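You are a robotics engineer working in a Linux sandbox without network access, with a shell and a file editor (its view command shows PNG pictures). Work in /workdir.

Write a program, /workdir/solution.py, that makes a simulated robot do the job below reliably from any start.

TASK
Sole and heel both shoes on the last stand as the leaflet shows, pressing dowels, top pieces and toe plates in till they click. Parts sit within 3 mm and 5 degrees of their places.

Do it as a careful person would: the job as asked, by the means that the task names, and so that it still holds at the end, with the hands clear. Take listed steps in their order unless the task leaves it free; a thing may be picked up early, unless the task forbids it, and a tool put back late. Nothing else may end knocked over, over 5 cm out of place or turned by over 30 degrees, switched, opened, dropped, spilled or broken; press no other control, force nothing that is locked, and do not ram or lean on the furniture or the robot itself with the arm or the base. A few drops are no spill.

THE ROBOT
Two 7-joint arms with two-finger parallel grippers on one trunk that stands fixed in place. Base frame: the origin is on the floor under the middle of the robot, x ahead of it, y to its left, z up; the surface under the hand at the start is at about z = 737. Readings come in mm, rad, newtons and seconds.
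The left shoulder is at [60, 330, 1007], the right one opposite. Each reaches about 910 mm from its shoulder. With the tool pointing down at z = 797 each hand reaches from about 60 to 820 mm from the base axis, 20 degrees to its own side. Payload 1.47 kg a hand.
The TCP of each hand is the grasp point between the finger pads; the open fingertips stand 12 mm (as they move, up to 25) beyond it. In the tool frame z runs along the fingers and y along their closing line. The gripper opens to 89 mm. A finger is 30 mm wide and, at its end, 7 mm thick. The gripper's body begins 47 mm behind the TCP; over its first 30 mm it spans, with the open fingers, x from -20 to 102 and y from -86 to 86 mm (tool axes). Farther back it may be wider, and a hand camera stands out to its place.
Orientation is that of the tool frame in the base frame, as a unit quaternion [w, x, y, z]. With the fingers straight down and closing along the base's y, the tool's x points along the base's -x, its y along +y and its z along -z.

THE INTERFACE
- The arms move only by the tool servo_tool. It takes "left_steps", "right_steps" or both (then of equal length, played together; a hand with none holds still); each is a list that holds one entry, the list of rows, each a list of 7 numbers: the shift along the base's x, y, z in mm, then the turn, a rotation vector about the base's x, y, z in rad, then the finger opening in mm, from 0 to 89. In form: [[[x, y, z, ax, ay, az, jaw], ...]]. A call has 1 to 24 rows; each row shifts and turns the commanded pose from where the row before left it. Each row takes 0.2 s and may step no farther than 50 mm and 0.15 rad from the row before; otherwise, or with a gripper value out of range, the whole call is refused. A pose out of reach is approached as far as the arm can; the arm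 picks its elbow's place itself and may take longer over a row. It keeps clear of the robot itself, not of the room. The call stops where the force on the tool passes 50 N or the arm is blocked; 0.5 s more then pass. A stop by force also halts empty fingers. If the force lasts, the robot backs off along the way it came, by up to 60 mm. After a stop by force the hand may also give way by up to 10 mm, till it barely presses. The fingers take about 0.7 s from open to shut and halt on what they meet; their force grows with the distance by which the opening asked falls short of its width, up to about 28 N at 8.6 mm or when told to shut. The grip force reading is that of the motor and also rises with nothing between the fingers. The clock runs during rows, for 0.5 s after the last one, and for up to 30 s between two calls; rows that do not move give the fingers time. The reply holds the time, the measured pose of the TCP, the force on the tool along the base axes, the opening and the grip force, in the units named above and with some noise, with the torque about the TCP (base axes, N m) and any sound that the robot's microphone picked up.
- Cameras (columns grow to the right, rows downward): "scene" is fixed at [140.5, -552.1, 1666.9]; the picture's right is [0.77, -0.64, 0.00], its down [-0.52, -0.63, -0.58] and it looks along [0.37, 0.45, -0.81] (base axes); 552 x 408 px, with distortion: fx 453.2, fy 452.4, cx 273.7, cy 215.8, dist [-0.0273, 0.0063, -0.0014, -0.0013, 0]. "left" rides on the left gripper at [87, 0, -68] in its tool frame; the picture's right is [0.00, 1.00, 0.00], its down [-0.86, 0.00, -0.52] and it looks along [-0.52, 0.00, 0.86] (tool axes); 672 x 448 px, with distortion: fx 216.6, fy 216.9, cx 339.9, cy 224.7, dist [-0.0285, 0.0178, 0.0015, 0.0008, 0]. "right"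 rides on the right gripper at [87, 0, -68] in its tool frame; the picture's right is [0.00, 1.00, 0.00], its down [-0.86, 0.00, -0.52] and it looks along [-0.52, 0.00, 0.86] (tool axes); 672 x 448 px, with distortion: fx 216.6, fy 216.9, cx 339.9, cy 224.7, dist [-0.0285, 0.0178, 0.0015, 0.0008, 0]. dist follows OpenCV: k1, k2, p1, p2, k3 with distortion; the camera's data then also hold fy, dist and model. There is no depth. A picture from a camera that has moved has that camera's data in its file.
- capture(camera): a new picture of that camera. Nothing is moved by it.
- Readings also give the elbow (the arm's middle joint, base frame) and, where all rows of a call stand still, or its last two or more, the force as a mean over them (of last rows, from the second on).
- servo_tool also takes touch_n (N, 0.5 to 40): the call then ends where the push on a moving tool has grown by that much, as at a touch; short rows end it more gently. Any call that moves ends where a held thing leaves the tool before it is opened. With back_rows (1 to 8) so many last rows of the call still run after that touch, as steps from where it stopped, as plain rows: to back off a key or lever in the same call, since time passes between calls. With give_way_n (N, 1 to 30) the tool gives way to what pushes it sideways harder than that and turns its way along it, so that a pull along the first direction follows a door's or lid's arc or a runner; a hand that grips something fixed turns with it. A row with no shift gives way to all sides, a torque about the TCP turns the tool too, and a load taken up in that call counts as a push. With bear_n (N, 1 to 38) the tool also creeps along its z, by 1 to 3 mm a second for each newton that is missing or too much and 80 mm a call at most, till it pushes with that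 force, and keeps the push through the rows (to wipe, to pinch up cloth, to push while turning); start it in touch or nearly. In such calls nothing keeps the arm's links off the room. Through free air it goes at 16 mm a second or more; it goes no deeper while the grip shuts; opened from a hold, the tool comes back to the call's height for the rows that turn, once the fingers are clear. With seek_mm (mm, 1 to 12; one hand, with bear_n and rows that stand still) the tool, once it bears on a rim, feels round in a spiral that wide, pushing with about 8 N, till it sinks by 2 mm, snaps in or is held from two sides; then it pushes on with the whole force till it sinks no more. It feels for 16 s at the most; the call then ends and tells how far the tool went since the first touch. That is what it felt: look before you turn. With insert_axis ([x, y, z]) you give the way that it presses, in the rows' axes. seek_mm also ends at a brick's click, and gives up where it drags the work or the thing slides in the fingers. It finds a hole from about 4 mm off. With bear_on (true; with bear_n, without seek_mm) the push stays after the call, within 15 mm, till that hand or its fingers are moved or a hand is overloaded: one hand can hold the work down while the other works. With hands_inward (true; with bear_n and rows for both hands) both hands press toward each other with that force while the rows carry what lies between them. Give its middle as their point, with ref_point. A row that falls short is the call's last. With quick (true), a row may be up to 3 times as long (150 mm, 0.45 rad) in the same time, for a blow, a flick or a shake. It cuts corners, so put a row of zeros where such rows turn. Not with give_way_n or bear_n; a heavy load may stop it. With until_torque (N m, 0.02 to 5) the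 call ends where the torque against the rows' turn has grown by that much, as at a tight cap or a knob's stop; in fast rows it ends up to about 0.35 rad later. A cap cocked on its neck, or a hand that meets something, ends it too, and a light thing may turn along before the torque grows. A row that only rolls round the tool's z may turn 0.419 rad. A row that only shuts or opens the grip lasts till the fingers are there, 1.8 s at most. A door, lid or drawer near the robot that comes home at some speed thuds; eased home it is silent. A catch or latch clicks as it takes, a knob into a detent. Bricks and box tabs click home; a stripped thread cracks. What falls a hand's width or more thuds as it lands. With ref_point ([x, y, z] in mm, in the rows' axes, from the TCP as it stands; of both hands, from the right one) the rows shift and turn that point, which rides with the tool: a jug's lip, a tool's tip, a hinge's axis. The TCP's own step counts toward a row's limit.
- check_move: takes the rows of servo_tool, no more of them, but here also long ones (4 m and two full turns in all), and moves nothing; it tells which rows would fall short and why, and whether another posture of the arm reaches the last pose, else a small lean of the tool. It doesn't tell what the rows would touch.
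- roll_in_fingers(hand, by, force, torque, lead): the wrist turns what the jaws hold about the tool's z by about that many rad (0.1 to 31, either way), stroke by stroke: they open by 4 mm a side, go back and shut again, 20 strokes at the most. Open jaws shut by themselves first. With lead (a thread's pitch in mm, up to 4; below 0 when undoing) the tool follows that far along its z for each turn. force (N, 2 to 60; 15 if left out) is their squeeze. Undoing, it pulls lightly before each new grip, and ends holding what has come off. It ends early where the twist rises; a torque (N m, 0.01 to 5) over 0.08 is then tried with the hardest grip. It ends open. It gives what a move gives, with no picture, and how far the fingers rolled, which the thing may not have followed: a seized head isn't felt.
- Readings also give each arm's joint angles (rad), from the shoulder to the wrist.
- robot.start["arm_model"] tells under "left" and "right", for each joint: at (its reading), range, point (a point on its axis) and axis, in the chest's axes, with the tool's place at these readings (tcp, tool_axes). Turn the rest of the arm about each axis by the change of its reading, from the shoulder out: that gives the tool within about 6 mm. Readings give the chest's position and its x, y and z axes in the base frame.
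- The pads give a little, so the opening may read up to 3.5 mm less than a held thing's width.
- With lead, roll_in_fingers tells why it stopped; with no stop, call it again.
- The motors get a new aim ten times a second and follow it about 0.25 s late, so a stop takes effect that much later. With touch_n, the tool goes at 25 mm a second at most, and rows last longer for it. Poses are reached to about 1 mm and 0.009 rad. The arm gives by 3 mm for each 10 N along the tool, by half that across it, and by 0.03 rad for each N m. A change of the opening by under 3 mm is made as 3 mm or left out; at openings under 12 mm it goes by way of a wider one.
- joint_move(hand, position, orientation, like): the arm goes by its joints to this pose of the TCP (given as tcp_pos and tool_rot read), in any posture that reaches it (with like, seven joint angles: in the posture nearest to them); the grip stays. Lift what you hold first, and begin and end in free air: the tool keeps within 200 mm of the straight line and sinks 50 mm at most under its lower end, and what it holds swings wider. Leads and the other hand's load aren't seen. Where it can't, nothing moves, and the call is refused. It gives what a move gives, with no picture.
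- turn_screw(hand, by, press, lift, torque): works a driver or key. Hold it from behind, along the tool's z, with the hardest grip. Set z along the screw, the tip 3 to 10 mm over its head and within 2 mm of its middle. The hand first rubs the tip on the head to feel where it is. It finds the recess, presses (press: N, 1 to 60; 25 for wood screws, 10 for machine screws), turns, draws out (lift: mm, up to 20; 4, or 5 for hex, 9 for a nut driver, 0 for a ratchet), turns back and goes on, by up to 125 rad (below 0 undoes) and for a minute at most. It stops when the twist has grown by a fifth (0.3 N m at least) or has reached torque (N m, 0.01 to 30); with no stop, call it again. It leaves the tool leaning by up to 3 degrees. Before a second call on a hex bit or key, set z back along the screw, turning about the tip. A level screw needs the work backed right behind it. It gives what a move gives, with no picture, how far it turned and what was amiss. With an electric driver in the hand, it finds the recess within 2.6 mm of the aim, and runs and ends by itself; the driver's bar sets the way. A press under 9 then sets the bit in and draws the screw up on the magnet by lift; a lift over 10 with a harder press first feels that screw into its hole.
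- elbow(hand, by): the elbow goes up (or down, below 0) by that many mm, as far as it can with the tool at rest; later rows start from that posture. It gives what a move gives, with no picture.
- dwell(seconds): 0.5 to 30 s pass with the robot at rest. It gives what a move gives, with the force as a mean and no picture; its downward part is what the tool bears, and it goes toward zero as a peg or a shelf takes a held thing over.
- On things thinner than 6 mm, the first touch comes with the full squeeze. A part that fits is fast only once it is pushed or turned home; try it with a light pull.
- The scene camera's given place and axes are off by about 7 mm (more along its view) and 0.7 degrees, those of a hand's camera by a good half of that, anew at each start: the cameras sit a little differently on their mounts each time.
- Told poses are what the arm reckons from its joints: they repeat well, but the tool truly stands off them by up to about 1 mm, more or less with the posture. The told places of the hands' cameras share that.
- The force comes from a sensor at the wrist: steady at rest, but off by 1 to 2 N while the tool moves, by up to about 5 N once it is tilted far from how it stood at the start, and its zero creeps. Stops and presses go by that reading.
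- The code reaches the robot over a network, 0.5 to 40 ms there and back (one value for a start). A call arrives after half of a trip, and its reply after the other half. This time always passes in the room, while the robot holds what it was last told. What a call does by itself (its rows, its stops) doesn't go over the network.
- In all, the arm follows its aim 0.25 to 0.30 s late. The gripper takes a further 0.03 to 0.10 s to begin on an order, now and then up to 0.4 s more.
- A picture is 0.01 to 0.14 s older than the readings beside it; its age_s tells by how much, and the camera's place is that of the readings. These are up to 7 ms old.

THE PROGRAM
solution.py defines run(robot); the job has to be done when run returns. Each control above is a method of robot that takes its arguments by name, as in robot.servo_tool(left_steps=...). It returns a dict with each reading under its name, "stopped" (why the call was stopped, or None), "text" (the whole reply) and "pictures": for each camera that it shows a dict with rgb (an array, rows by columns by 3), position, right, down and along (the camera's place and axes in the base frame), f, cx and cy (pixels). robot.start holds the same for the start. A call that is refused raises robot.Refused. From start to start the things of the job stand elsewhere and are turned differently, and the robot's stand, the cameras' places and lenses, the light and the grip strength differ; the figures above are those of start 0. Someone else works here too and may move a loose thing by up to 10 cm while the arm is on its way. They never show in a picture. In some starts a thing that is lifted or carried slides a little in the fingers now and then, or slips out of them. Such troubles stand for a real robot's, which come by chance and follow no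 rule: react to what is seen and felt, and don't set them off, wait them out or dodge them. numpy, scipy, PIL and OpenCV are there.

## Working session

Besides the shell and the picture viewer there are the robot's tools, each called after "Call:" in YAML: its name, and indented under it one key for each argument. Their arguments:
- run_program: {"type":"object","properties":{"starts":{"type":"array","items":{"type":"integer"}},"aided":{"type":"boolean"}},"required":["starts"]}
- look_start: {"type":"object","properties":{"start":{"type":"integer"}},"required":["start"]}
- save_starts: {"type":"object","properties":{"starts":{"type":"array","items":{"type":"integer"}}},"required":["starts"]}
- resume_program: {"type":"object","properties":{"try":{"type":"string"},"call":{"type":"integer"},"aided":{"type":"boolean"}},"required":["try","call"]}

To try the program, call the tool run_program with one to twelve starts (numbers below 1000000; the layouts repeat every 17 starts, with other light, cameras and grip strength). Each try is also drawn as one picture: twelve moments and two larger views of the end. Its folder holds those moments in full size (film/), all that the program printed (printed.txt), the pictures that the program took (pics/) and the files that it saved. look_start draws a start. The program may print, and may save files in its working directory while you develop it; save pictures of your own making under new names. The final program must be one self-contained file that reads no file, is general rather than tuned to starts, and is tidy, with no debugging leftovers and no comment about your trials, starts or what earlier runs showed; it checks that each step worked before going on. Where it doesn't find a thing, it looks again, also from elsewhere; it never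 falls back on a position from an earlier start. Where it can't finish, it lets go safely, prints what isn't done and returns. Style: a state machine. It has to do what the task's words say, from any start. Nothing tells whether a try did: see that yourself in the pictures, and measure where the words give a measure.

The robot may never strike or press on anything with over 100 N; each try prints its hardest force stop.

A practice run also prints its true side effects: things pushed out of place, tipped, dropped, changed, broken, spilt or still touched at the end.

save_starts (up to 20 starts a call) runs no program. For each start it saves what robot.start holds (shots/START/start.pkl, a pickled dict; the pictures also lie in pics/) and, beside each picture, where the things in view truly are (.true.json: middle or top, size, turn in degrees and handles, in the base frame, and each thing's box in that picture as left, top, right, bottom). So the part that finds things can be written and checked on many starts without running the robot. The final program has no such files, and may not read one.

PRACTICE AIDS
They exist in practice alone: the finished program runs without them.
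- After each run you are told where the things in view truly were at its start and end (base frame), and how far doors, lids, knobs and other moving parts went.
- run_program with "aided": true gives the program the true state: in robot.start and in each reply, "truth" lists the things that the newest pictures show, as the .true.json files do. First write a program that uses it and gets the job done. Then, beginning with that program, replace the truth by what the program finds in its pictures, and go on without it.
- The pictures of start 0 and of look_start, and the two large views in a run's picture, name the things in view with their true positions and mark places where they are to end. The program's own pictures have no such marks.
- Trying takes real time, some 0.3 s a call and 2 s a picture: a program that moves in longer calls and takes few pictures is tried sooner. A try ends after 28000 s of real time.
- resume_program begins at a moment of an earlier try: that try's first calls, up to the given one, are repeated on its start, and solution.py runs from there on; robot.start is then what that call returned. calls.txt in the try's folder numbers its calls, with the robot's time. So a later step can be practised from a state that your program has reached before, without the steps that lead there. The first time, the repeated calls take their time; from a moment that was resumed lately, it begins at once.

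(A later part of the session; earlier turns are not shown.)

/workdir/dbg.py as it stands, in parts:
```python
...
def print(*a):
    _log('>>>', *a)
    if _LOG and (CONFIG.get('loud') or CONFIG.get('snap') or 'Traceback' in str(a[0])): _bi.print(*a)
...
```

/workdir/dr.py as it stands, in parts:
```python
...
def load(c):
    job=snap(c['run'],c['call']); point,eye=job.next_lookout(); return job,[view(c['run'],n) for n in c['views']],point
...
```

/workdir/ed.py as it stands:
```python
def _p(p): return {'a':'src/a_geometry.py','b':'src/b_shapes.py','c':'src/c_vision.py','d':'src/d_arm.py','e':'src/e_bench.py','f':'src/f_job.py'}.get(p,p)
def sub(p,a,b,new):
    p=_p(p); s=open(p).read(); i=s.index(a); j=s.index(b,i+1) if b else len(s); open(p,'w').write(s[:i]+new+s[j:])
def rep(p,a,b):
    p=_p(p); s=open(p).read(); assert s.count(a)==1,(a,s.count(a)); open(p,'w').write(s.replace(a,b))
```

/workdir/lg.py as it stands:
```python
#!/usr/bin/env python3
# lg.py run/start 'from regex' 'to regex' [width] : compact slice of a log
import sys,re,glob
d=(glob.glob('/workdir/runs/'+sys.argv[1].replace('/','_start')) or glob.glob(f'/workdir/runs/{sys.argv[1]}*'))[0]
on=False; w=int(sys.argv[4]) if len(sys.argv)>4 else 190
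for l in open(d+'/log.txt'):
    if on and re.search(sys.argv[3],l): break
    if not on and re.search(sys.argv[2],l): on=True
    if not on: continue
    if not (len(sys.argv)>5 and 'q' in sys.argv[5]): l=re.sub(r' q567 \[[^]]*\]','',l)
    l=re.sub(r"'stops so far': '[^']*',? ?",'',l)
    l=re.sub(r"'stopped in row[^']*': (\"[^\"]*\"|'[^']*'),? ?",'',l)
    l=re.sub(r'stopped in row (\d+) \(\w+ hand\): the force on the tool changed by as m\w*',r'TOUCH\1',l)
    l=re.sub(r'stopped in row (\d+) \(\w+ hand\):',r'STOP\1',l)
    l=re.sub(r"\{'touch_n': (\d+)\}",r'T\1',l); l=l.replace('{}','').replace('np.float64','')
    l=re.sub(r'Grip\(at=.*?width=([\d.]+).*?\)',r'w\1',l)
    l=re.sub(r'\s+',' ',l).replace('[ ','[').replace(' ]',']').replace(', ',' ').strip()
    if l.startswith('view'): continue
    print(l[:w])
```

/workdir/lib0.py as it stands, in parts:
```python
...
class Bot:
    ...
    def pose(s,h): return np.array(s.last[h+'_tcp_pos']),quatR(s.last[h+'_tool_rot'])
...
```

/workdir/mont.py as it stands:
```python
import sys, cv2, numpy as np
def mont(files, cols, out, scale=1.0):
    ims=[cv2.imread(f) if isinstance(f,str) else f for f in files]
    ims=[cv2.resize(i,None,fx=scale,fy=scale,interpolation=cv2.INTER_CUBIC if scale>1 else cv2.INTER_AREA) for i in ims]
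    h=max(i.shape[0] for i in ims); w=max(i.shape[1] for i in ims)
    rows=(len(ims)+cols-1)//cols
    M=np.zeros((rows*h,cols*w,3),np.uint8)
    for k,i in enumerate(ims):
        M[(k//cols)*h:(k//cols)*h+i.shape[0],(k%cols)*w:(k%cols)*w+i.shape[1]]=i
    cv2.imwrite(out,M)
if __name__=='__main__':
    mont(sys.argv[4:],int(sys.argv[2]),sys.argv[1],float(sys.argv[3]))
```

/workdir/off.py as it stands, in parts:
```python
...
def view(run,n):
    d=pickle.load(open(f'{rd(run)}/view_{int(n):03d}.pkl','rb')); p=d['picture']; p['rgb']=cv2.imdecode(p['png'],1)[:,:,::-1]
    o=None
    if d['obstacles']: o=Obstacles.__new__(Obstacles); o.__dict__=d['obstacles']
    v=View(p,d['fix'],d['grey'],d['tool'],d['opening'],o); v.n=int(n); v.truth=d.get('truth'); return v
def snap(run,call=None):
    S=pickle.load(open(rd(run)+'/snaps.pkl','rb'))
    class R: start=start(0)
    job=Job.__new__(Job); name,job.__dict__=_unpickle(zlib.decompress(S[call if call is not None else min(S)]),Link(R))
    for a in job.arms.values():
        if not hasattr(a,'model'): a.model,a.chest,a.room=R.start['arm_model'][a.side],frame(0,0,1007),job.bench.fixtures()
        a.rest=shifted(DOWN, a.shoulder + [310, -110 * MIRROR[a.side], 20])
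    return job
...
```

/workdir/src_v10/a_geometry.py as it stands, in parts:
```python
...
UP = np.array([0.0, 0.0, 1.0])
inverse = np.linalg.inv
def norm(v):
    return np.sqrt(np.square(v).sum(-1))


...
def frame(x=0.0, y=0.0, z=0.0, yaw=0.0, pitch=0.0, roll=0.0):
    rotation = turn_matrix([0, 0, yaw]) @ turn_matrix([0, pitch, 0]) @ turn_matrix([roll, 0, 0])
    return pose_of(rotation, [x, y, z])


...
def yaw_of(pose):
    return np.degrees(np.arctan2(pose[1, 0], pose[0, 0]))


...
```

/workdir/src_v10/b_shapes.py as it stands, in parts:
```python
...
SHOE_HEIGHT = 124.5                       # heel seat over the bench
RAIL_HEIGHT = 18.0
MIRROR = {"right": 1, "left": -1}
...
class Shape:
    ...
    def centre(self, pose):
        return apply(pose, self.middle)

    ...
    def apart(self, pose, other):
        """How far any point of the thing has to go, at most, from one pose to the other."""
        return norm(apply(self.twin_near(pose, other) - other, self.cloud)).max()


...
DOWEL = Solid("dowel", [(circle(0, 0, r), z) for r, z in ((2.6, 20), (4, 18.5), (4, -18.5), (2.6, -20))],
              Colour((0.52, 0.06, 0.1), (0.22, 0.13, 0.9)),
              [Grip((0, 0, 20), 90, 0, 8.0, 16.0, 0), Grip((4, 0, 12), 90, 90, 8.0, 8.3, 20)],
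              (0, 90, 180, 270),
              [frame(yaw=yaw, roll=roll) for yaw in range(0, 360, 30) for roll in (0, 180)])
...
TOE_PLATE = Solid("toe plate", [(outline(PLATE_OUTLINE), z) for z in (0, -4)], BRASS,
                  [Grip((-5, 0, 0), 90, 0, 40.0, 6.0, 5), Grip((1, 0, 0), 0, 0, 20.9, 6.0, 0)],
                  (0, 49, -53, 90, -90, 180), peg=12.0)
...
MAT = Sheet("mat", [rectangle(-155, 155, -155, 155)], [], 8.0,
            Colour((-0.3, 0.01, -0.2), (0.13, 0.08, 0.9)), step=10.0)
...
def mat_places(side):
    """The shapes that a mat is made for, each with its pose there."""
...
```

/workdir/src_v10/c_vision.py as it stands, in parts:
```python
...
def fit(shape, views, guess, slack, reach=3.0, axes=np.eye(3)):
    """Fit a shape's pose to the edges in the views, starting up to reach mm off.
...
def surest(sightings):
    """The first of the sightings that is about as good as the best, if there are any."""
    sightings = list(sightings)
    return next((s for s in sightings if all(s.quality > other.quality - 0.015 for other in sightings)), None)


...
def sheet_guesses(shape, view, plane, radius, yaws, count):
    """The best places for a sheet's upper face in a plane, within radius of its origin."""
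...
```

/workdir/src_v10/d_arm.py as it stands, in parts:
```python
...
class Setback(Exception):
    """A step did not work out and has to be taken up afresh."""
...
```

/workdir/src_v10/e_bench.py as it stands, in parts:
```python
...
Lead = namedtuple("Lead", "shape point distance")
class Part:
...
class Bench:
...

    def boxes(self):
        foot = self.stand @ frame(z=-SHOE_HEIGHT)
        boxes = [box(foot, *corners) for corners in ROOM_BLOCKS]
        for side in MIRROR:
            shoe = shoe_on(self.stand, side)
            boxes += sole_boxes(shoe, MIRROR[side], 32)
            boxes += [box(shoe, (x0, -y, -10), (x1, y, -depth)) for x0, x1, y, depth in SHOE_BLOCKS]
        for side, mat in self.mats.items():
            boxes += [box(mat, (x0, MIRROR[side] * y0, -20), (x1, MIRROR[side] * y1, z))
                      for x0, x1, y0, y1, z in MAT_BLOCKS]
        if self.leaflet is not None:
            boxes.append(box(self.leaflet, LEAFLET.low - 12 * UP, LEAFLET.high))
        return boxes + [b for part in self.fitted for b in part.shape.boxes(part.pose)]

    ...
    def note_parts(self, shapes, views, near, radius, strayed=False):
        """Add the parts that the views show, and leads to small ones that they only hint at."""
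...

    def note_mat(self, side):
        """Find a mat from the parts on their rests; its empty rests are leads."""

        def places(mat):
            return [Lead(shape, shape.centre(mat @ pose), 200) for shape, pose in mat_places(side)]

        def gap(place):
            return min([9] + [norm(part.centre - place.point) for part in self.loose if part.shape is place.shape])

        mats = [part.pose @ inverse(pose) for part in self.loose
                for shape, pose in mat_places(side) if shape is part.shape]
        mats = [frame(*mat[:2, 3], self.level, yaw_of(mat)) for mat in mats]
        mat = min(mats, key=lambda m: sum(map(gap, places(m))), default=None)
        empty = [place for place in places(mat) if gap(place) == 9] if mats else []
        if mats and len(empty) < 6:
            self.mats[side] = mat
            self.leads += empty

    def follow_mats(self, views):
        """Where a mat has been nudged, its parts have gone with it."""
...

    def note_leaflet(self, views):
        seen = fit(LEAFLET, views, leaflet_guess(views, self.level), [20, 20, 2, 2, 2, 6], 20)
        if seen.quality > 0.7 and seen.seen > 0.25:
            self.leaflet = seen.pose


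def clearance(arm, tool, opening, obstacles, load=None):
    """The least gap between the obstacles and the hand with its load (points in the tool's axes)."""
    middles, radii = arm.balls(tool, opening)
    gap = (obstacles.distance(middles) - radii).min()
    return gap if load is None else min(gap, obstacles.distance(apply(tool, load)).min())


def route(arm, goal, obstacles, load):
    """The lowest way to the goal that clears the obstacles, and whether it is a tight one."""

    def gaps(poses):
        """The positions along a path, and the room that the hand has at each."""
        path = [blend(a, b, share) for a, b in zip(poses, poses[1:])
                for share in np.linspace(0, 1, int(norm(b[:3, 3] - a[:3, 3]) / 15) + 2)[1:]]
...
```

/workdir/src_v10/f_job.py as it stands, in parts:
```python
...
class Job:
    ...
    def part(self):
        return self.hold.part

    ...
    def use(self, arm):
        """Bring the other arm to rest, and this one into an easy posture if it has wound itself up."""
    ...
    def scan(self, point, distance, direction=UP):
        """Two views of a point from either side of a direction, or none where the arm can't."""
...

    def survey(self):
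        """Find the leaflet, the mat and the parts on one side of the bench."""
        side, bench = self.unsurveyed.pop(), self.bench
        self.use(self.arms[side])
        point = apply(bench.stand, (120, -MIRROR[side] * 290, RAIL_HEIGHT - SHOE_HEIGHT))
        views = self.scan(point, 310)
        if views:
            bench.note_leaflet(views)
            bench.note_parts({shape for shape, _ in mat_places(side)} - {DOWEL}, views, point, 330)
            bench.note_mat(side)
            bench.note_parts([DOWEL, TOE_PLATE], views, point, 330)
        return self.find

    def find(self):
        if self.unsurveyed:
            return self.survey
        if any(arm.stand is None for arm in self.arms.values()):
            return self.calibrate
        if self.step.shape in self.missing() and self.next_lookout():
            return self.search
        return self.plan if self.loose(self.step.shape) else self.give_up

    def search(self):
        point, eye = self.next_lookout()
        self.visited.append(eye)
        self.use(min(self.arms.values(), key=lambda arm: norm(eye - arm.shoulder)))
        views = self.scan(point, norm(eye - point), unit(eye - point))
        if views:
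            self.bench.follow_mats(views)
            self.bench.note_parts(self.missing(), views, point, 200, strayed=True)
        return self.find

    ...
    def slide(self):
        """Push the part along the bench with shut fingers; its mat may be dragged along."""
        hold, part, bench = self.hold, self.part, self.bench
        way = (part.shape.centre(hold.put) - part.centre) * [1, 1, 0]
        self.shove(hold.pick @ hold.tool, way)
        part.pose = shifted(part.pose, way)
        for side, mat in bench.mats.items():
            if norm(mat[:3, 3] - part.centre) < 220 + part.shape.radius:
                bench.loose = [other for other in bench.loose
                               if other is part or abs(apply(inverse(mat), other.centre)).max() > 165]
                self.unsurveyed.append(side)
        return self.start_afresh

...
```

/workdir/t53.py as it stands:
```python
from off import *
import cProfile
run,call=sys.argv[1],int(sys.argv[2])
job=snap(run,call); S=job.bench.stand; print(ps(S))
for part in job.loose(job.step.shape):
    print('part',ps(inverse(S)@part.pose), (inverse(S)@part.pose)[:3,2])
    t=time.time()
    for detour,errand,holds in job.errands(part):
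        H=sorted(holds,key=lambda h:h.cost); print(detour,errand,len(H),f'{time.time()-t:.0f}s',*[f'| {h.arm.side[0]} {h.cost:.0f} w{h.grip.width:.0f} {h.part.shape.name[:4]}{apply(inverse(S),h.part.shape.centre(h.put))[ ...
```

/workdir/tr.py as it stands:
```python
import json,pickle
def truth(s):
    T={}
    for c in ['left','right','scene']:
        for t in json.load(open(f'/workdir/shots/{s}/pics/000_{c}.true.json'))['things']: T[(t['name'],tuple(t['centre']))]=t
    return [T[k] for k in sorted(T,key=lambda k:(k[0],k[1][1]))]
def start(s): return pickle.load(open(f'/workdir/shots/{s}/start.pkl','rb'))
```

```bash
cd /workdir && cat > t80.py <<'E'
from off import *
job=snap('053/68',333); b=job.bench
print('stand',ps(b.stand))
for s,m in b.mats.items(): print(s,ps(m))
for p in b.loose: print(p.shape.name,p.centre,ps(p.pose))
for c in (341,418):
    print(c)
    for p in snap('053/68',c).bench.loose:
        if p.centre[1]<0: print(p.shape.name,p.centre,ps(p.pose))
for ns in ((62,63),(77,78),(61,)):
    V=[view('053/68',n) for n in ns]
    for v in V: v.obstacles=None
    top=b.mats['right']@frame(z=MAT.thick)
    for v in V:
        t=time.time()
        G=sheet_guesses(MAT,v,top,130,np.arange(-24,25,3),3)
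        print(v.n,len(G),round(time.time()-t,2))
        for g in G: print('  guess',ps(g)); fit(MAT,V,g,[15,15,0.3,0.1,0.1,4],15)
E
python3 t80.py; sed -n 652,712p runs/053_start68/log.txt | grep '#' | cut -c1-170
```

```text
>>> stand [397.5   40.98 861.24] yaw -4.0 tilt 0.0
>>> left [544.3  305.82 736.94] yaw -5.5 tilt 0.0
>>> right [ 453.46 -247.94  736.74] yaw -3.4 tilt 0.0
>>> top piece [451.38 395.42 758.49] [437.54 396.26 763.26] yaw -5.1 tilt 5.1
>>> dark lift [442.33 307.64 758.4 ] [428.45 308.98 761.39] yaw -5.5 tilt 0.0
>>> dark lift [542.46 298.23 759.21] [528.58 299.62 762.21] yaw -5.7 tilt 0.0
>>> pale lift [642.1  288.59 758.71] [628.22 289.91 761.71] yaw -5.4 tilt 0.0
>>> toe plate [600.28 499.1  751.84] [599.38 498.55 753.84] yaw 31.4 tilt 0.0
>>> top piece [ 347.44 -321.91  759.22] [ 333.52 -321.03  763.72] yaw -3.6 tilt 0.0
>>> dark lift [ 352.3  -233.94  758.9 ] [ 338.28 -233.05  761.4 ] yaw -3.4 tilt 2.3
>>> dark lift [ 452.77 -240.03  759.37] [ 438.84 -239.18  762.37] yaw -3.5 tilt 0.0
>>> pale lift [ 552.34 -245.92  759.09] [ 538.41 -245.11  762.09] yaw -3.3 tilt 0.0
>>> 341
>>> top piece [ 347.44 -321.91  759.22] [ 333.52 -321.03  763.72] yaw -3.6 tilt 0.0
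>>> dark lift [ 352.3  -233.94  758.9 ] [ 338.28 -233.05  761.4 ] yaw -3.4 tilt 2.3
>>> pale lift [ 552.34 -245.92  759.09] [ 538.41 -245.11  762.09] yaw -3.3 tilt 0.0
>>> dark lift [ 352.81 -265.15  748.71] [ 338.86 -265.37  751.7 ] yaw 1.0 tilt 0.0
>>> dark lift [ 453.78 -269.28  754.07] [ 439.94 -269.03  750.62] yaw -3.3 tilt 169.2
>>> 418
>>> top piece [ 347.44 -321.91  759.22] [ 333.52 -321.03  763.72] yaw -3.6 tilt 0.0
>>> dark lift [ 352.3  -233.94  758.9 ] [ 338.28 -233.05  761.4 ] yaw -3.4 tilt 2.3
>>> dark lift [ 352.81 -265.15  748.71] [ 338.86 -265.37  751.7 ] yaw 1.0 tilt 0.0
>>> dark lift [ 453.78 -269.28  754.07] [ 439.94 -269.03  750.62] yaw -3.3 tilt 169.2
>>> pale lift [ 552.91 -274.59  755.53] [ 538.99 -274.55  752.38] yaw -3.1 tilt 166.1
>>> 62 3 0.03
>>>   guess [ 455.05 -312.86  744.74] yaw -0.4 tilt 0.0
  fit mat v[62, 63] q0.93 s0.65 [ 456.4  -310.68  745.08] yaw 1.5 tilt 0.0 d [1.35 2.19 0.34] [ 0.03 -0.01  1.89]
>>>   guess [ 541.51 -312.54  744.74] yaw -0.4 tilt 0.0
  fit mat v[62, 63] q0.48 s0.72 [ 540.64 -308.    744.72] yaw 1.5 tilt 0.0 d [-0.87  4.54 -0.02] [-0.02  0.01  1.84]
>>>   guess [ 417.36 -310.65  744.74] yaw -0.4 tilt 0.0
  fit mat v[62, 63] q0.51 s0.65 [ 415.3  -311.36  744.77] yaw 1.6 tilt 0.1 d [-2.06 -0.71  0.03] [-0.05  0.    1.93]
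>>> 63 3 0.03
>>>   guess [ 455.05 -312.86  744.74] yaw -0.4 tilt 0.0
  fit mat v[62, 63] q0.93 s0.65 [ 456.4  -310.68  745.08] yaw 1.5 tilt 0.0 d [1.35 2.19 0.34] [ 0.03 -0.01  1.89]
>>>   guess [ 456.62 -194.1   744.74] yaw -0.4 tilt 0.0
  fit mat v[62, 63] q0.44 s0.66 [ 453.45 -193.05  745.03] yaw 1.5 tilt 0.0 d [-3.17  1.04  0.29] [-0.05 -0.01  1.83]
>>>   guess [ 541.51 -312.54  744.74] yaw -0.4 tilt 0.0
  fit mat v[62, 63] q0.48 s0.72 [ 540.64 -308.    744.72] yaw 1.5 tilt 0.0 d [-0.87  4.54 -0.02] [-0.02  0.01  1.84]
>>> 77 3 0.02
>>>   guess [ 455.05 -312.86  744.74] yaw -0.4 tilt 0.0
  fit mat v[77, 78] q0.86 s0.68 [ 456.94 -310.83  745.24] yaw 1.6 tilt 0.1 d [1.9  2.03 0.51] [ 0.05 -0.    1.94]
>>>   guess [ 541.51 -312.54  744.74] yaw -0.4 tilt 0.0
  fit mat v[77, 78] q0.46 s0.71 [ 539.27 -308.46  745.12] yaw 1.5 tilt 0.0 d [-2.24  4.08  0.38] [-0.02 -0.02  1.91]
>>>   guess [ 455.04 -221.02  744.74] yaw -0.4 tilt 0.0
  fit mat v[77, 78] q0.48 s0.65 [ 454.54 -223.49  745.06] yaw 1.6 tilt 0.1 d [-0.5  -2.47  0.32] [-0.02  0.05  2.01]
>>> 78 3 0.02
>>>   guess [ 455.36 -307.48  744.74] yaw -0.4 tilt 0.0
  fit mat v[77, 78] q0.86 s0.68 [ 456.94 -310.83  745.24] yaw 1.6 tilt 0.1 d [ 1.58 -3.35  0.51] [ 0.05 -0.    1.94]
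>>>   guess [ 456.64 -377.79  744.74] yaw -0.4 tilt 0.0
  fit mat v[77, 78] q0.52 s0.63 [ 458.75 -374.61  745.  ] yaw 1.5 tilt 0.1 d [2.11 3.19 0.26] [0.06 0.07 1.88]
>>>   guess [ 451.88 -274.86  744.74] yaw 2.6 tilt 0.0
  fit mat v[77, 78] q0.50 s0.70 [ 456.07 -275.06  745.07] yaw 1.6 tilt 0.1 d [ 4.18 -0.2   0.33] [ 0.01  0.06 -1.07]
>>> 61 3 0.02
>>>   guess [ 454.42 -323.63  744.74] yaw -0.4 tilt 0.0
  fit mat v[61] q0.75 s0.48 [ 456.69 -310.67  745.01] yaw 1.5 tilt 0.0 d [ 2.27 12.96  0.27] [0.02 0.02 1.89]
>>>   guess [ 455.36 -215.63  744.74] yaw -0.4 tilt 0.0
  fit mat v[61] q0.75 s0.44 [ 454.36 -224.57  745.01] yaw 1.6 tilt 0.0 d [-1.   -8.94  0.27] [-0.01  0.03  1.94]
>>>   guess [ 456.63 -285.94  744.74] yaw -0.4 tilt 0.0
  fit mat v[61] q0.75 s0.48 [ 456.68 -310.53  745.01] yaw 1.5 tilt 0.0 d [  0.05 -24.58   0.27] [0.01 0.02 1.9 ]
   #312 t641 r 17 [   1.03  251.5  -191.4 ] j62  -> [371.4, -187.4, 834.2] F [0.4, 0.0, -0.2] o 61.9 g 0.2 q567 [ 15. -13.  11. 156.   2.  34.  28.] E2/12/264  
   #314 t643 r 7 [ 49.39  52.96 -33.02] j62  -> [420.9, -134.4, 801.1] F [-0.1, 0.1, -0.5] o 61.9 g 0.0 q567 [ 15.   5.  13. 143.  -7.  29.  38.] E-1/6/326  
   #316 t645 r 6 [  0.86  -0.6  -19.32] j62 {'touch_n': 5} -> [421.5, -135.2, 781.6] F [0.2, 0.0, -0.2] o 61.9 g 0.0 q567 [ 16.   8.  13. 143. -10.  27.  41.] E-2/10/326 
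   #317 t647 r 7 [0. 0. 0.] j42  -> [421.6, -135.1, 781.6] F [0.0, 0.4, -1.0] o 53.5 g 23.1 q567 [ 16.   8.  13. 143. -10.  27.  41.] E-2/10/327  
   #318 t649 r 5 [-0.12 -0.09 29.79] j42  -> [421.9, -134.9, 812.1] F [0.1, 0.0, -1.2] o 53.5 g 23.1 q567 [ 16.   3.  14. 143.  -7.  32.  38.] E-1/5/330  
   #319 t652 r 14 [ 35.72 114.41 118.46] j42  -> [456.9, -20.9, 929.9] F [0.3, 0.0, -0.9] o 53.5 g 23.3 q567 [ 20.   7.  19. 116.  -6.  55.  46.] E-3/11/448  
   #321 t654 r 6 [ -4.18  -0.37 -17.5 ] j42 {'touch_n': 6} -> [453.5, -20.8, 912.4] F [0.3, 0.1, -1.1] o 53.5 g 22.9 q567 [ 22.   3.  19. 125. -13.  43.  52.] E-1/5/408  
   #322 t656 r 3 [-0.29 -0.18  0.16] j42 {'touch_n': 6} -> [452.7, -21.4, 912.6] F [0.4, 0.2, -1.0] o 53.5 g 23.3 q567 [ 21.   3.  19. 126. -13.  42.  52.] E-1/5/406  
   #323 t658 r 8 [ 0.   0.  -7.5] j42 {'touch_n': 4} -> [453.7, -21.1, 906.0] F [0.9, -0.5, -0.4] o 53.5 g 23.9 q567 [ 22.   4.  19. 126. -13.  41.  53.] E-2/7/404  
   #324 t660 r 14 [  0.   0. -25.] j42 {'touch_n': 8} -> [453.3, -21.6, 895.0] F [-0.1, -1.6, -1.0] o 53.5 g 22.8 q567 [ 22.   5.  19. 127. -14.  39.  53.] E-2/8/401 stop
   #325 t662 r 8 [ -0.29   0.5  -14.84] j42 {'touch_n': 8} -> [453.3, -22.1, 886.3] F [0.1, -2.1, 0.0] o 53.3 g 23.2 q567 [ 22.   6.  19. 128. -16.  38.  55.] E-2/9/397 s
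   #326 t665 r 10 [0. 0. 0.] j42 {'bear_n': 11, 'give_way_n': 1} -> [452.8, -22.7, 885.0] F [-0.6, -1.5, 10.3] o 53.3 g 24.1 q567 [ 22.   5.  19. 129. -17.  36.  56.] E-2
   #327 t667 r 10 [0. 0. 0.] j42 {'bear_n': 1, 'give_way_n': 1} -> [452.7, -22.7, 885.1] F [0.5, 0.6, 0.1] o 53.3 g 24.5 q567 [ 22.   5.  19. 129. -16.  37.  56.] E-2/9/3
   #328 t669 r 7 [0. 0. 0.] j62  -> [452.7, -23.0, 884.9] F [0.5, 0.1, -0.4] o 62.4 g 0.0 q567 [ 22.   5.  19. 129. -16.  36.  56.] E-2/9/393  
   #329 t671 r 4 [ 0.2   0.15 22.3 ] j62  -> [453.2, -22.4, 907.1] F [0.5, 0.3, -0.4] o 62.4 g 0.1 q567 [ 22.   3.  19. 127. -14.  40.  54.] E-1/5/400  
   #331 t672 r 6 [-8.26  2.62  0.04] j36  -> [444.8, -19.8, 907.5] F [0.4, 0.1, -0.3] o 36.5 g 0.0 q567 [ 21.   7.  19. 120.  -6.  51.  47.] E-3/11/433  
   #332 t675 r 11 [  0.11   0.01 -20.29] j36 {'touch_n': 4} -> [445.3, -19.6, 893.7] F [0.2, 0.2, -0.4] o 36.5 g 0.1 q567 [ 21.   8.  19. 121.  -7.  49.  49.] E-3/13/429 
   #333 t676 r 3 [ 0.  0. 14.] j36  -> [445.2, -20.6, 907.8] F [0.4, 0.1, -0.5] o 36.5 g 0.0 q567 [ 21.   7.  19. 120.  -6.  51.  48.] E-3/11/433  
   #334 t683 r 24 [  59.74 -267.71  -76.18] j77  -> [504.6, -288.6, 832.1] F [0.6, 0.1, -0.2] o 76.3 g 0.0 q567 [  5.   8.   1. 132.   0.  40. -81.] E-0/1/378  
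   #335 t684 r 2 [0. 0. 0.] j77  -> [504.0, -288.4, 831.4] F [0.3, 0.0, -0.4] o 76.3 g 0.0 q567 [  5.   8.   1. 132.   0.  40. -81.] E-0/1/377  
```

```bash
cd /workdir && ls runs | tr '\n' ' ' | cut -c1-3000; cat > t81.py <<'E'
from off import *
import re
from multiprocessing import Pool
ST['quiet']=1
def one(r):
    run=r.split('/')[-1]; L=open(r+'/log.txt').read(); out=[]
    S=pickle.load(open(r+'/snaps.pkl','rb'))
    for m in list(re.finditer(r'== survey.*?call (\d+).*?view (\d+) (\w+).*?view (\d+).*?== find.*?call (\d+)',L,re.S))[:2]:
        side=m[3]; V=[view(run,m[2]),view(run,m[4])]; b=snap(run,int(m[5])).bench
        for v in V: v.obstacles=None
        top=b.stand@frame(100,-MIRROR[side]*285,MAT.thick-SHOE_HEIGHT)
        G=[g for g in sheet_guesses(MAT,V[-1],top,170,np.arange(-24,25,3),3)]
        F=[rawfit(MAT,V,g,[15,15,0.3,0.1,0.1,4],15) for g in G]
        s=surest(F); mat=b.mats.get(side)
        out.append(f'{run} {side[0]} rel {(inverse(b.stand)@mat)[:2,3].round()} {yaw_of(inverse(b.stand)@mat):.0f} '+(f'q{s.quality:.2f} s{s.seen:.2f} d{(s.pose-mat)[:2,3].round(1)} {yaw_of(s.pose)-yaw_of(mat):.1f} {[round(float(f.quality),2) for f in F]}' if s else 'none'))
    return '\n'.join(out)
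with Pool(6) as p:
    for o in p.map(one,sorted(glob.glob('runs/05[13]_*'))): say(o)
E
python3 t81.py
```

```text
002_start0 003_start0 004_start0 006_start0 007_start0 008_start0 009_start1 009_start10 009_start16 009_start2 009_start3 009_start5 009_start6 009_start8 010_start0 010_start1 010_start2 010_start3 011_start1 012_start0 013_start0 013_start1 013_start2 013_start3 013_start6 014_start0 015_start0 016_start0 017_start0 018_start0 019_start2 020_start0 020_start1 020_start2 020_start3 020_start4 020_start5 020_start6 020_start7 021_start11 021_start13 021_start14 021_start16 021_start18 021_start24 021_start4 021_start8 021_start9 022_start8 023_start25 024_start25 025_start25 026_start25 027_start9 028_start10 028_start11 028_start12 028_start13 028_start14 028_start15 028_start16 028_start4 028_start8 028_start9 029_start10 030_start10 031_start10 032_start16 033_start0 034_start17 034_start18 034_start22 034_start23 034_start24 034_start25 034_start27 034_start28 034_start30 034_start31 035_start2 036_start1 036_start12 036_start15 036_start16 036_start2 036_start3 036_start4 036_start9 037_start16 038_start0 038_start12 038_start14 038_start2 038_start3 038_start5 038_start7 038_start9 039_start19 039_start20 039_start21 039_start26 039_start29 039_start32 039_start33 039_start34 039_start35 039_start39 039_start40 039_start45 040_start33 041_start39 042_start32 043_start36 043_start37 043_start38 043_start41 043_start42 043_start43 043_start44 043_start46 043_start47 043_start48 043_start49 043_start50 044_start15 044_start16 044_start2 044_start8 045_start10 045_start16 045_start5 046_start1 046_start11 046_start12 046_start13 046_start15 046_start16 046_start3 046_start4 046_start6 046_start9 047_start15 048_start3 049_start3 050_start3 051_start51 051_start52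 051_start53 051_start54 051_start55 051_start56 051_start57 051_start58 051_start59 051_start60 051_start61 051_start62 052_start62 053_start63 053_start64 053_start65 053_start66 053_start67 053_start68 053_start69 053_start70 053_start71 053_start72 053_start73 053_start74 
051_start51 l rel [128. 275.] -1 q0.72 s0.98 d[-0.1 -0.2] -0.1 [0.72, 0.48, 0.33]
051_start51 r rel [  75. -284.] 1 q0.73 s0.88 d[0.3 0.1] -0.0 [0.73, 0.38, 0.39]
051_start52 l rel [162. 283.] 1 q0.83 s1.00 d[-0.3  0.7] -0.1 [0.83, 0.53, 0.48]
051_start52 r rel [  76. -268.] -1 q0.80 s0.87 d[0.2 0.1] -0.0 [0.8, 0.44, 0.43]
051_start53 l rel [116. 323.] 8 q0.80 s0.94 d[0.2 0.7] -0.0 [0.8, 0.45, 0.4]
051_start53 r rel [  85. -329.] 6 q0.79 s0.93 d[0.1 0.1] -0.0 [0.79, 0.43, 0.37]
051_start54 l rel [165. 322.] 14 q0.76 s0.97 d[0.2 0. ] -0.0 [0.76, 0.46, 0.46]
051_start54 r rel [ 107. -289.] 1 q0.80 s0.94 d[0.5 0.2] -0.1 [0.8, 0.39, 0.42]
051_start55 l rel [134. 269.] -19 q0.71 s0.97 d[-0.5  0.3] 0.0 [0.71, 0.41, 0.39]
051_start55 r rel [  81. -284.] -8 q0.80 s0.94 d[-0.1 -0. ] 0.0 [0.8, 0.41, 0.39]
051_start56 l rel [147. 316.] -10 q0.66 s0.96 d[-0.4 -0.7] -0.1 [0.66, 0.45, 0.44]
051_start56 r rel [  82. -279.] 5 q0.81 s0.94 d[ 0.5 -0.2] -0.1 [0.81, 0.42, 0.38]
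051_start57 l rel [102. 289.] 4 q0.74 s0.95 d[ 0.6 -1.1] -0.2 [0.74, 0.41, 0.4]
051_start57 r rel [  88. -286.] -4 q0.81 s0.89 d[ 0.1 -0.1] -0.1 [0.81, 0.45, 0.42]
051_start58 l rel [166. 267.] -6 q0.72 s0.96 d[-0.5  0.3] -0.0 [0.72, 0.48, 0.41]
051_start58 r rel [  77. -296.] -2 q0.79 s0.91 d[-0.  -0.3] -0.1 [0.79, 0.43, 0.38]
051_start59 l rel [ 96. 290.] 10 q0.77 s0.95 d[0.3 0.2] -0.1 [0.77, 0.38, 0.37]
051_start59 r rel [  97. -326.] -8 q0.73 s0.94 d[0.1 0.1] -0.0 [0.73, 0.37, 0.41]
051_start60 l rel [185. 265.] -18 q0.82 s0.98 d[-0.4  0.8] 0.1 [0.82, 0.48, 0.4]
051_start60 r rel [  88. -275.] -2 q0.78 s0.90 d[ 0.  -0.3] -0.1 [0.78, 0.45, 0.44]
051_start61 l rel [129. 314.] 9 q0.80 s0.99 d[0.  0.8] -0.0 [0.8, 0.44, 0.42]
051_start61 r rel [  84. -286.] 1 q0.79 s0.92 d[ 0.2 -0.4] -0.0 [0.79, 0.43, 0.44]
051_start62 l rel [217. 272.] -8 q0.71 s0.86 d[-0.4  0.4] 0.0 [0.71, 0.44, 0.37]
051_start62 r rel [  92. -289.] 2 q0.80 s0.96 d[ 0.2 -0.2] -0.1 [0.8, 0.45, 0.45]
053_start63 l rel [124. 296.] -2 q0.70 s0.95 d[-0.3 -0.4] 0.0 [0.7, 0.38, 0.42]
053_start63 r rel [  70. -319.] 2 q0.71 s0.87 d[ 0.4 -0. ] -0.1 [0.71, 0.35, 0.3]
053_start64 l rel [109. 270.] -2 q0.75 s0.96 d[ 0.4 -0.4] -0.1 [0.75, 0.4, 0.43]
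053_start64 r rel [  88. -273.] 2 q0.79 s0.88 d[ 0.3 -0.2] 0.0 [0.79, 0.43, 0.58]
053_start65 l rel [ 79. 282.] -3 q0.71 s0.94 d[-0.1 -0.7] -0.1 [0.71, 0.41, 0.37]
053_start65 r rel [ 115. -295.] -0 q0.72 s0.92 d[-0.3 -0.2] -0.3 [0.72, 0.41, 0.33]
053_start66 l rel [145. 288.] 1 q0.70 s0.99 d[-0.2 -0.4] 0.0 [0.7, 0.48, 0.41]
053_start66 r rel [  94. -275.] 0 q0.78 s0.88 d[-0.1 -0. ] -0.0 [0.78, 0.4, 0.4]
053_start67 l rel [170. 315.] -11 q0.87 s0.96 d[-0.2  0.1] 0.1 [0.87, 0.51, 0.41]
053_start67 r rel [ 102. -285.] -1 q0.79 s0.96 d[0.3 0.1] -0.1 [0.79, 0.4, 0.46]
053_start68 l rel [128. 275.] -1 q0.71 s0.98 d[-0.1 -0. ] -0.1 [0.71, 0.5, 0.34]
053_start68 r rel [  76. -284.] 1 q0.76 s0.89 d[-0.2 -0.3] -0.0 [0.76, 0.44, 0.44]
053_start69 l rel [161. 282.] 1 q0.88 s1.00 d[-0.5  0.7] 0.0 [0.88, 0.55, 0.47]
053_start69 r rel [  75. -268.] -1 q0.79 s0.90 d[ 0.2 -0.4] 0.1 [0.79, 0.42, 0.46]
053_start70 l rel [117. 323.] 8 q0.81 s0.94 d[0.4 0.2] 0.0 [0.81, 0.46, 0.41]
053_start70 r rel [  87. -328.] 7 q0.80 s0.90 d[0.6 0.1] -0.0 [0.8, 0.44, 0.41]
053_start71 l rel [167. 321.] 14 q0.74 s1.00 d[ 0.3 -0.6] 0.1 [0.74, 0.47, 0.47]
053_start71 r rel [ 107. -289.] 1 q0.72 s0.94 d[ 0.3 -0.1] -0.0 [0.72, 0.38, 0.4]
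053_start72 l rel [135. 270.] -19 q0.75 s0.97 d[-0.1  0.4] -0.0 [0.75, 0.46, 0.4]
053_start72 r rel [  80. -283.] -8 q0.81 s0.94 d[0.  0.1] -0.0 [0.81, 0.4, 0.4]
053_start73 l rel [146. 316.] -10 q0.71 s0.97 d[-0.1 -0.2] -0.1 [0.71, 0.44, 0.43]
053_start73 r rel [  83. -279.] 6 q0.79 s0.94 d[ 0.4 -0.2] -0.0 [0.79, 0.41, 0.4]
053_start74 l rel [102. 289.] 4 q0.75 s0.95 d[ 0.4 -0.8] -0.1 [0.75, 0.41, 0.42]
053_start74 r rel [  89. -285.] -4 q0.80 s0.92 d[-0.  0.] -0.0 [0.8, 0.44, 0.41]
```

```bash
cd /workdir && cat > e1.py <<'E'
from ed import *
sub('e','    def note_mat(self, side):','    def note_leaflet(',
'''    def note_mat(self, side, views):
        """Find a mat by its outline; tells whether it has turned up in a new place."""
        for view in views:
            view.obstacles = None
        top = self.mats.get(side, self.beside(side)) @ frame(z=MAT.thick)
        guesses = [top] + sheet_guesses(MAT, views[-1], top, 170, np.arange(-30, 31, 3), 2)
        seen = surest(fit(MAT, views, guess, [15, 15, 0.3, 0.1, 0.1, 4], 15) for guess in guesses)
        still = fit(MAT, views, top, [1, 1, 0.3, 0.1, 0.1, 0.25], 1).quality if side in self.mats else 0
        if seen.seen < 0.25 or seen.quality < max(0.52, still + 0.2):
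            return False
        self.mats[side] = frame(*seen.pose[:2, 3], self.level, yaw_of(seen.pose))
        return MAT.apart(seen.pose, top) > 5

''')
rep('e','''            self.leaflet = seen.pose

''','''            self.leaflet = seen.pose

    def note_side(self, side, views):
        """Note afresh what lies on one side of the stand; the places that prove empty are leads."""
        point = self.beside(side)[:3, 3] + RAIL_HEIGHT * UP
        places = [part for part in self.loose if side in self.mats and norm(part.centre - self.mats[side][:3, 3]) < 280]
        self.loose = [part for part in self.loose if part not in places]
        self.note_leaflet(views)
        self.note_parts({shape for shape, _ in mat_places(side)} - {DOWEL}, views, point, 330)
        self.note_mat(side, views)
        self.note_parts([DOWEL, TOE_PLATE], views, point, 330)
        places += [Part(shape, self.mats[side] @ pose) for shape, pose in mat_places(side) if side in self.mats]
        self.leads += [Lead(place.shape, place.centre, 200) for place in places
                       if all(norm(part.centre - place.centre) > 9 for part in self.loose)]

''')
rep('e','''    def boxes(self):
        foot =''','''    def beside(self, side):
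        """The middle of the bench's top on one side of the stand."""
        return self.stand @ frame(120, -MIRROR[side] * 290, -SHOE_HEIGHT)

    def boxes(self):
        foot =''')
sub('f','    def survey(self):','    def find(self):','''    def survey(self):
        """Find the leaflet, the mat and the parts on one side of the bench."""
        side = self.unsurveyed[-1]
        self.use(self.arms[side])
        views = self.scan(self.bench.beside(side)[:3, 3] + RAIL_HEIGHT * UP, 310)
        if views:
            self.bench.note_side(side, views)
        self.unsurveyed, self.visited = self.unsurveyed[:-1], []
        return self.find

''')
rep('f','''            self.bench.follow_mats(views)
''','''            self.unsurveyed = [side for side in list(self.bench.mats) if self.bench.note_mat(side, views)]
            if self.unsurveyed:
                raise Setback("a mat has been moved")
''')
sub('f','''        for side, mat in bench.mats.items():
            if norm(mat''','        return self.start_afresh','''        self.unsurveyed = [side for side, mat in self.bench.mats.items()
                           if norm(mat[:3, 3] - part.centre) < 220 + part.shape.radius]
''')
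rep('f','hold, part, bench = self.hold, self.part, self.bench\n        way','hold, part = self.hold, self.part\n        way')
E
python3 e1.py; ./lg.py 053/74 '== plan .19' 'call 53' 200 | head -50; python3 t53.py 053/74 509
```

```text
== plan [19] toe plate left call 509 real 1043
== approach [19] toe plate left call 509 real 1060
plan left cost 206 w39.57957081655741 (False 0 0 0) pick [814.13 96.9 769.] yaw -81.0 tilt 159.1 put [693.06 195.27 919.26] yaw -45.5 tilt 116.3
>>> HOLD l 206 40 (0 0 0 0) via set down
#510 t1001 l 13 [25.26 59.75 -0.] j89 -> [786.9 123.4 923.2] F [0.4 1.0 -1.5] o 88.8 g 0.0 E-3/5/625
#512 t1003 l 7 [-4.92 29.66 -7.48] j89 -> [782.4 153.3 916.1] F [0.9 0.8 -1.5] o 88.8 g 0.0 E-1/3/587
fit toe plate v[88 89] q0.98 s1.00 [818.14 99.37 754.53] yaw 81.6 tilt 0.0 d [-0.5 -4.16 2.97] [-0.01 -0.01 0.58]
>>> tight
#514 t1013 l 23 [26.49 -55.33 -125.45] j53 T10 -> [808.8 100.3 791.9] F [10.2 2.4 -1.1] o 52.8 g 0.1 E-10/9/641
#515 t1014 l 1 [14.44 5.75 -0.32] j53 -> [818.6 101.5 789.4] F [0.2 0.7 -1.3] o 52.8 g 0.0 E-168/3/649 {'left hand out of reach approached as far as the arm can': 'row 1 (row 1: the arm is stretched; 
>>> Setback: the hand has met something
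== recover [19] toe plate left call 515 real 1089
== find [19] toe plate left call 515 real 1089
== plan [19] toe plate left call 515 real 1089
== approach [19] toe plate left call 515 real 1120
plan left cost 206 w39.57957081655741 (False 0 0 0) pick [814.13 96.9 769.] yaw -81.0 tilt 159.1 put [693.06 195.27 919.26] yaw -45.5 tilt 116.3
>>> HOLD l 206 40 (0 0 0 0) via set down
>>> tight
#516 t1037 l 3 [-9.35 25.02 54.07] j89 T10 -> [809.3 127.6 844.2] F [0.6 0.6 -1.4] o 88.8 g 0.1 E-11/12/636
#517 t1042 l 10 [-21.99 -3.37 79.23] j89 T10 -> [787.3 123.7 923.8] F [0.2 1.0 -1.4] o 88.8 g 0.1 E-6/9/624
#519 t1044 l 7 [-5.32 29.36 -8.08] j89 -> [781.8 153.3 915.0] F [0.6 0.7 -1.4] o 88.8 g 0.1 E-4/9/587
fit toe plate v[90 91] q0.98 s1.00 [818.08 99.46 754.1] yaw 81.6 tilt 0.0 d [-0.56 -4.08 2.53] [-0. 0.02 0.51]
>>> tight
#521 t1054 l 23 [27.05 -55.24 -124.78] j53 T10 -> [809.8 103.6 792.9] F [5.1 1.0 -1.7] o 52.8 g 0.1 E-13/12/641 TOUCH23
>>> Setback: TOUCH23 as was asked; the commanded pose now lies on the row's line as far along as the tool got
== recover [19] toe plate left call 521 real 1157
== find [19] toe plate left call 521 real 1157
== plan [19] toe plate left call 521 real 1157
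== approach [19] toe plate left call 521 real 1173
plan left cost 206 w39.57957081655741 (False 0 0 0) pick [814.13 96.9 769.] yaw -81.0 tilt 159.1 put [693.06 195.27 919.26] yaw -45.5 tilt 116.3
>>> HOLD l 206 40 (0 0 0 0) via set down
>>> tight
#522 t1073 l 16 [-22.54 19.55 129.8] j89 T10 -> [806.7 107.7 805.5] F [3.5 0.9 -1.3] o 88.8 g 0.1 E-13/14/637 TOUCH1
>>> Setback: TOUCH1 as was asked; the commanded pose now lies on the row's line as far along as the tool got
== recover [19] toe plate left call 522 real 1249
== find [19] toe plate left call 522 real 1249
== plan [19] toe plate left call 522 real 1249
== approach [19] toe plate left call 522 real 1269
plan left cost 206 w39.57957081655741 (False 0 0 0) pick [814.13 96.9 769.] yaw -81.0 tilt 159.1 put [693.06 195.27 919.26] yaw -45.5 tilt 116.3
>>> HOLD l 206 40 (0 0 0 0) via set down
>>> tight
#523 t1097 l 12 [-19.44 15.45 117.2] j89 T10 -> [788.5 122.2 922.0] F [0.5 1.1 -1.6] o 88.8 g 0.0 E-7/11/623
#525 t1100 l 7 [-6.52 30.86 -6.28] j89 -> [782.1 153.6 916.6] F [0.5 1.2 -1.3] o 88.8 g 0.0 E-5/12/588
fit toe plate v[92 93] q0.98 s1.00 [818.08 99.34 754.16] yaw 81.6 tilt 0.0 d [-0.56 -4.19 2.6] [-0. 0.03 0.5]
>>> tight
#527 t1110 l 23 [26.76 -55.66 -126.31] j53 T10 -> [807.9 100.9 791.1] F [4.4 1.5 -1.7] o 52.8 g 0.0 E-15/12/643 TOUCH23
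>>> Setback: TOUCH23 as was asked; the commanded pose now lies on the row's line as far along as the tool got
== recover [19] toe plate left call 527 real 1391
== find [19] toe plate left call 527 real 1391
== plan [19] toe plate left call 527 real 1391
>>> [543.59 106.34 862.44] yaw 5.4 tilt 0.0
>>> part [ 273.53  -28.9  -110.88] yaw 75.6 tilt 0.0 [ 0. -0.  1.]
>>> 0 insert 0 0s
>>> 40 insert 0 0s
>>> 120 set down 0 4s
>>> 180 insert 0 4s
>>> 180 set down 1 16s | l 206 w40 toe  None (0, 0, 0, 0) t21/64
>>> 280 set down 1 16s | l 206 w40 toe  None (0, 0, 0, 0) t21/64
>>> 280 slide 0 19s
```

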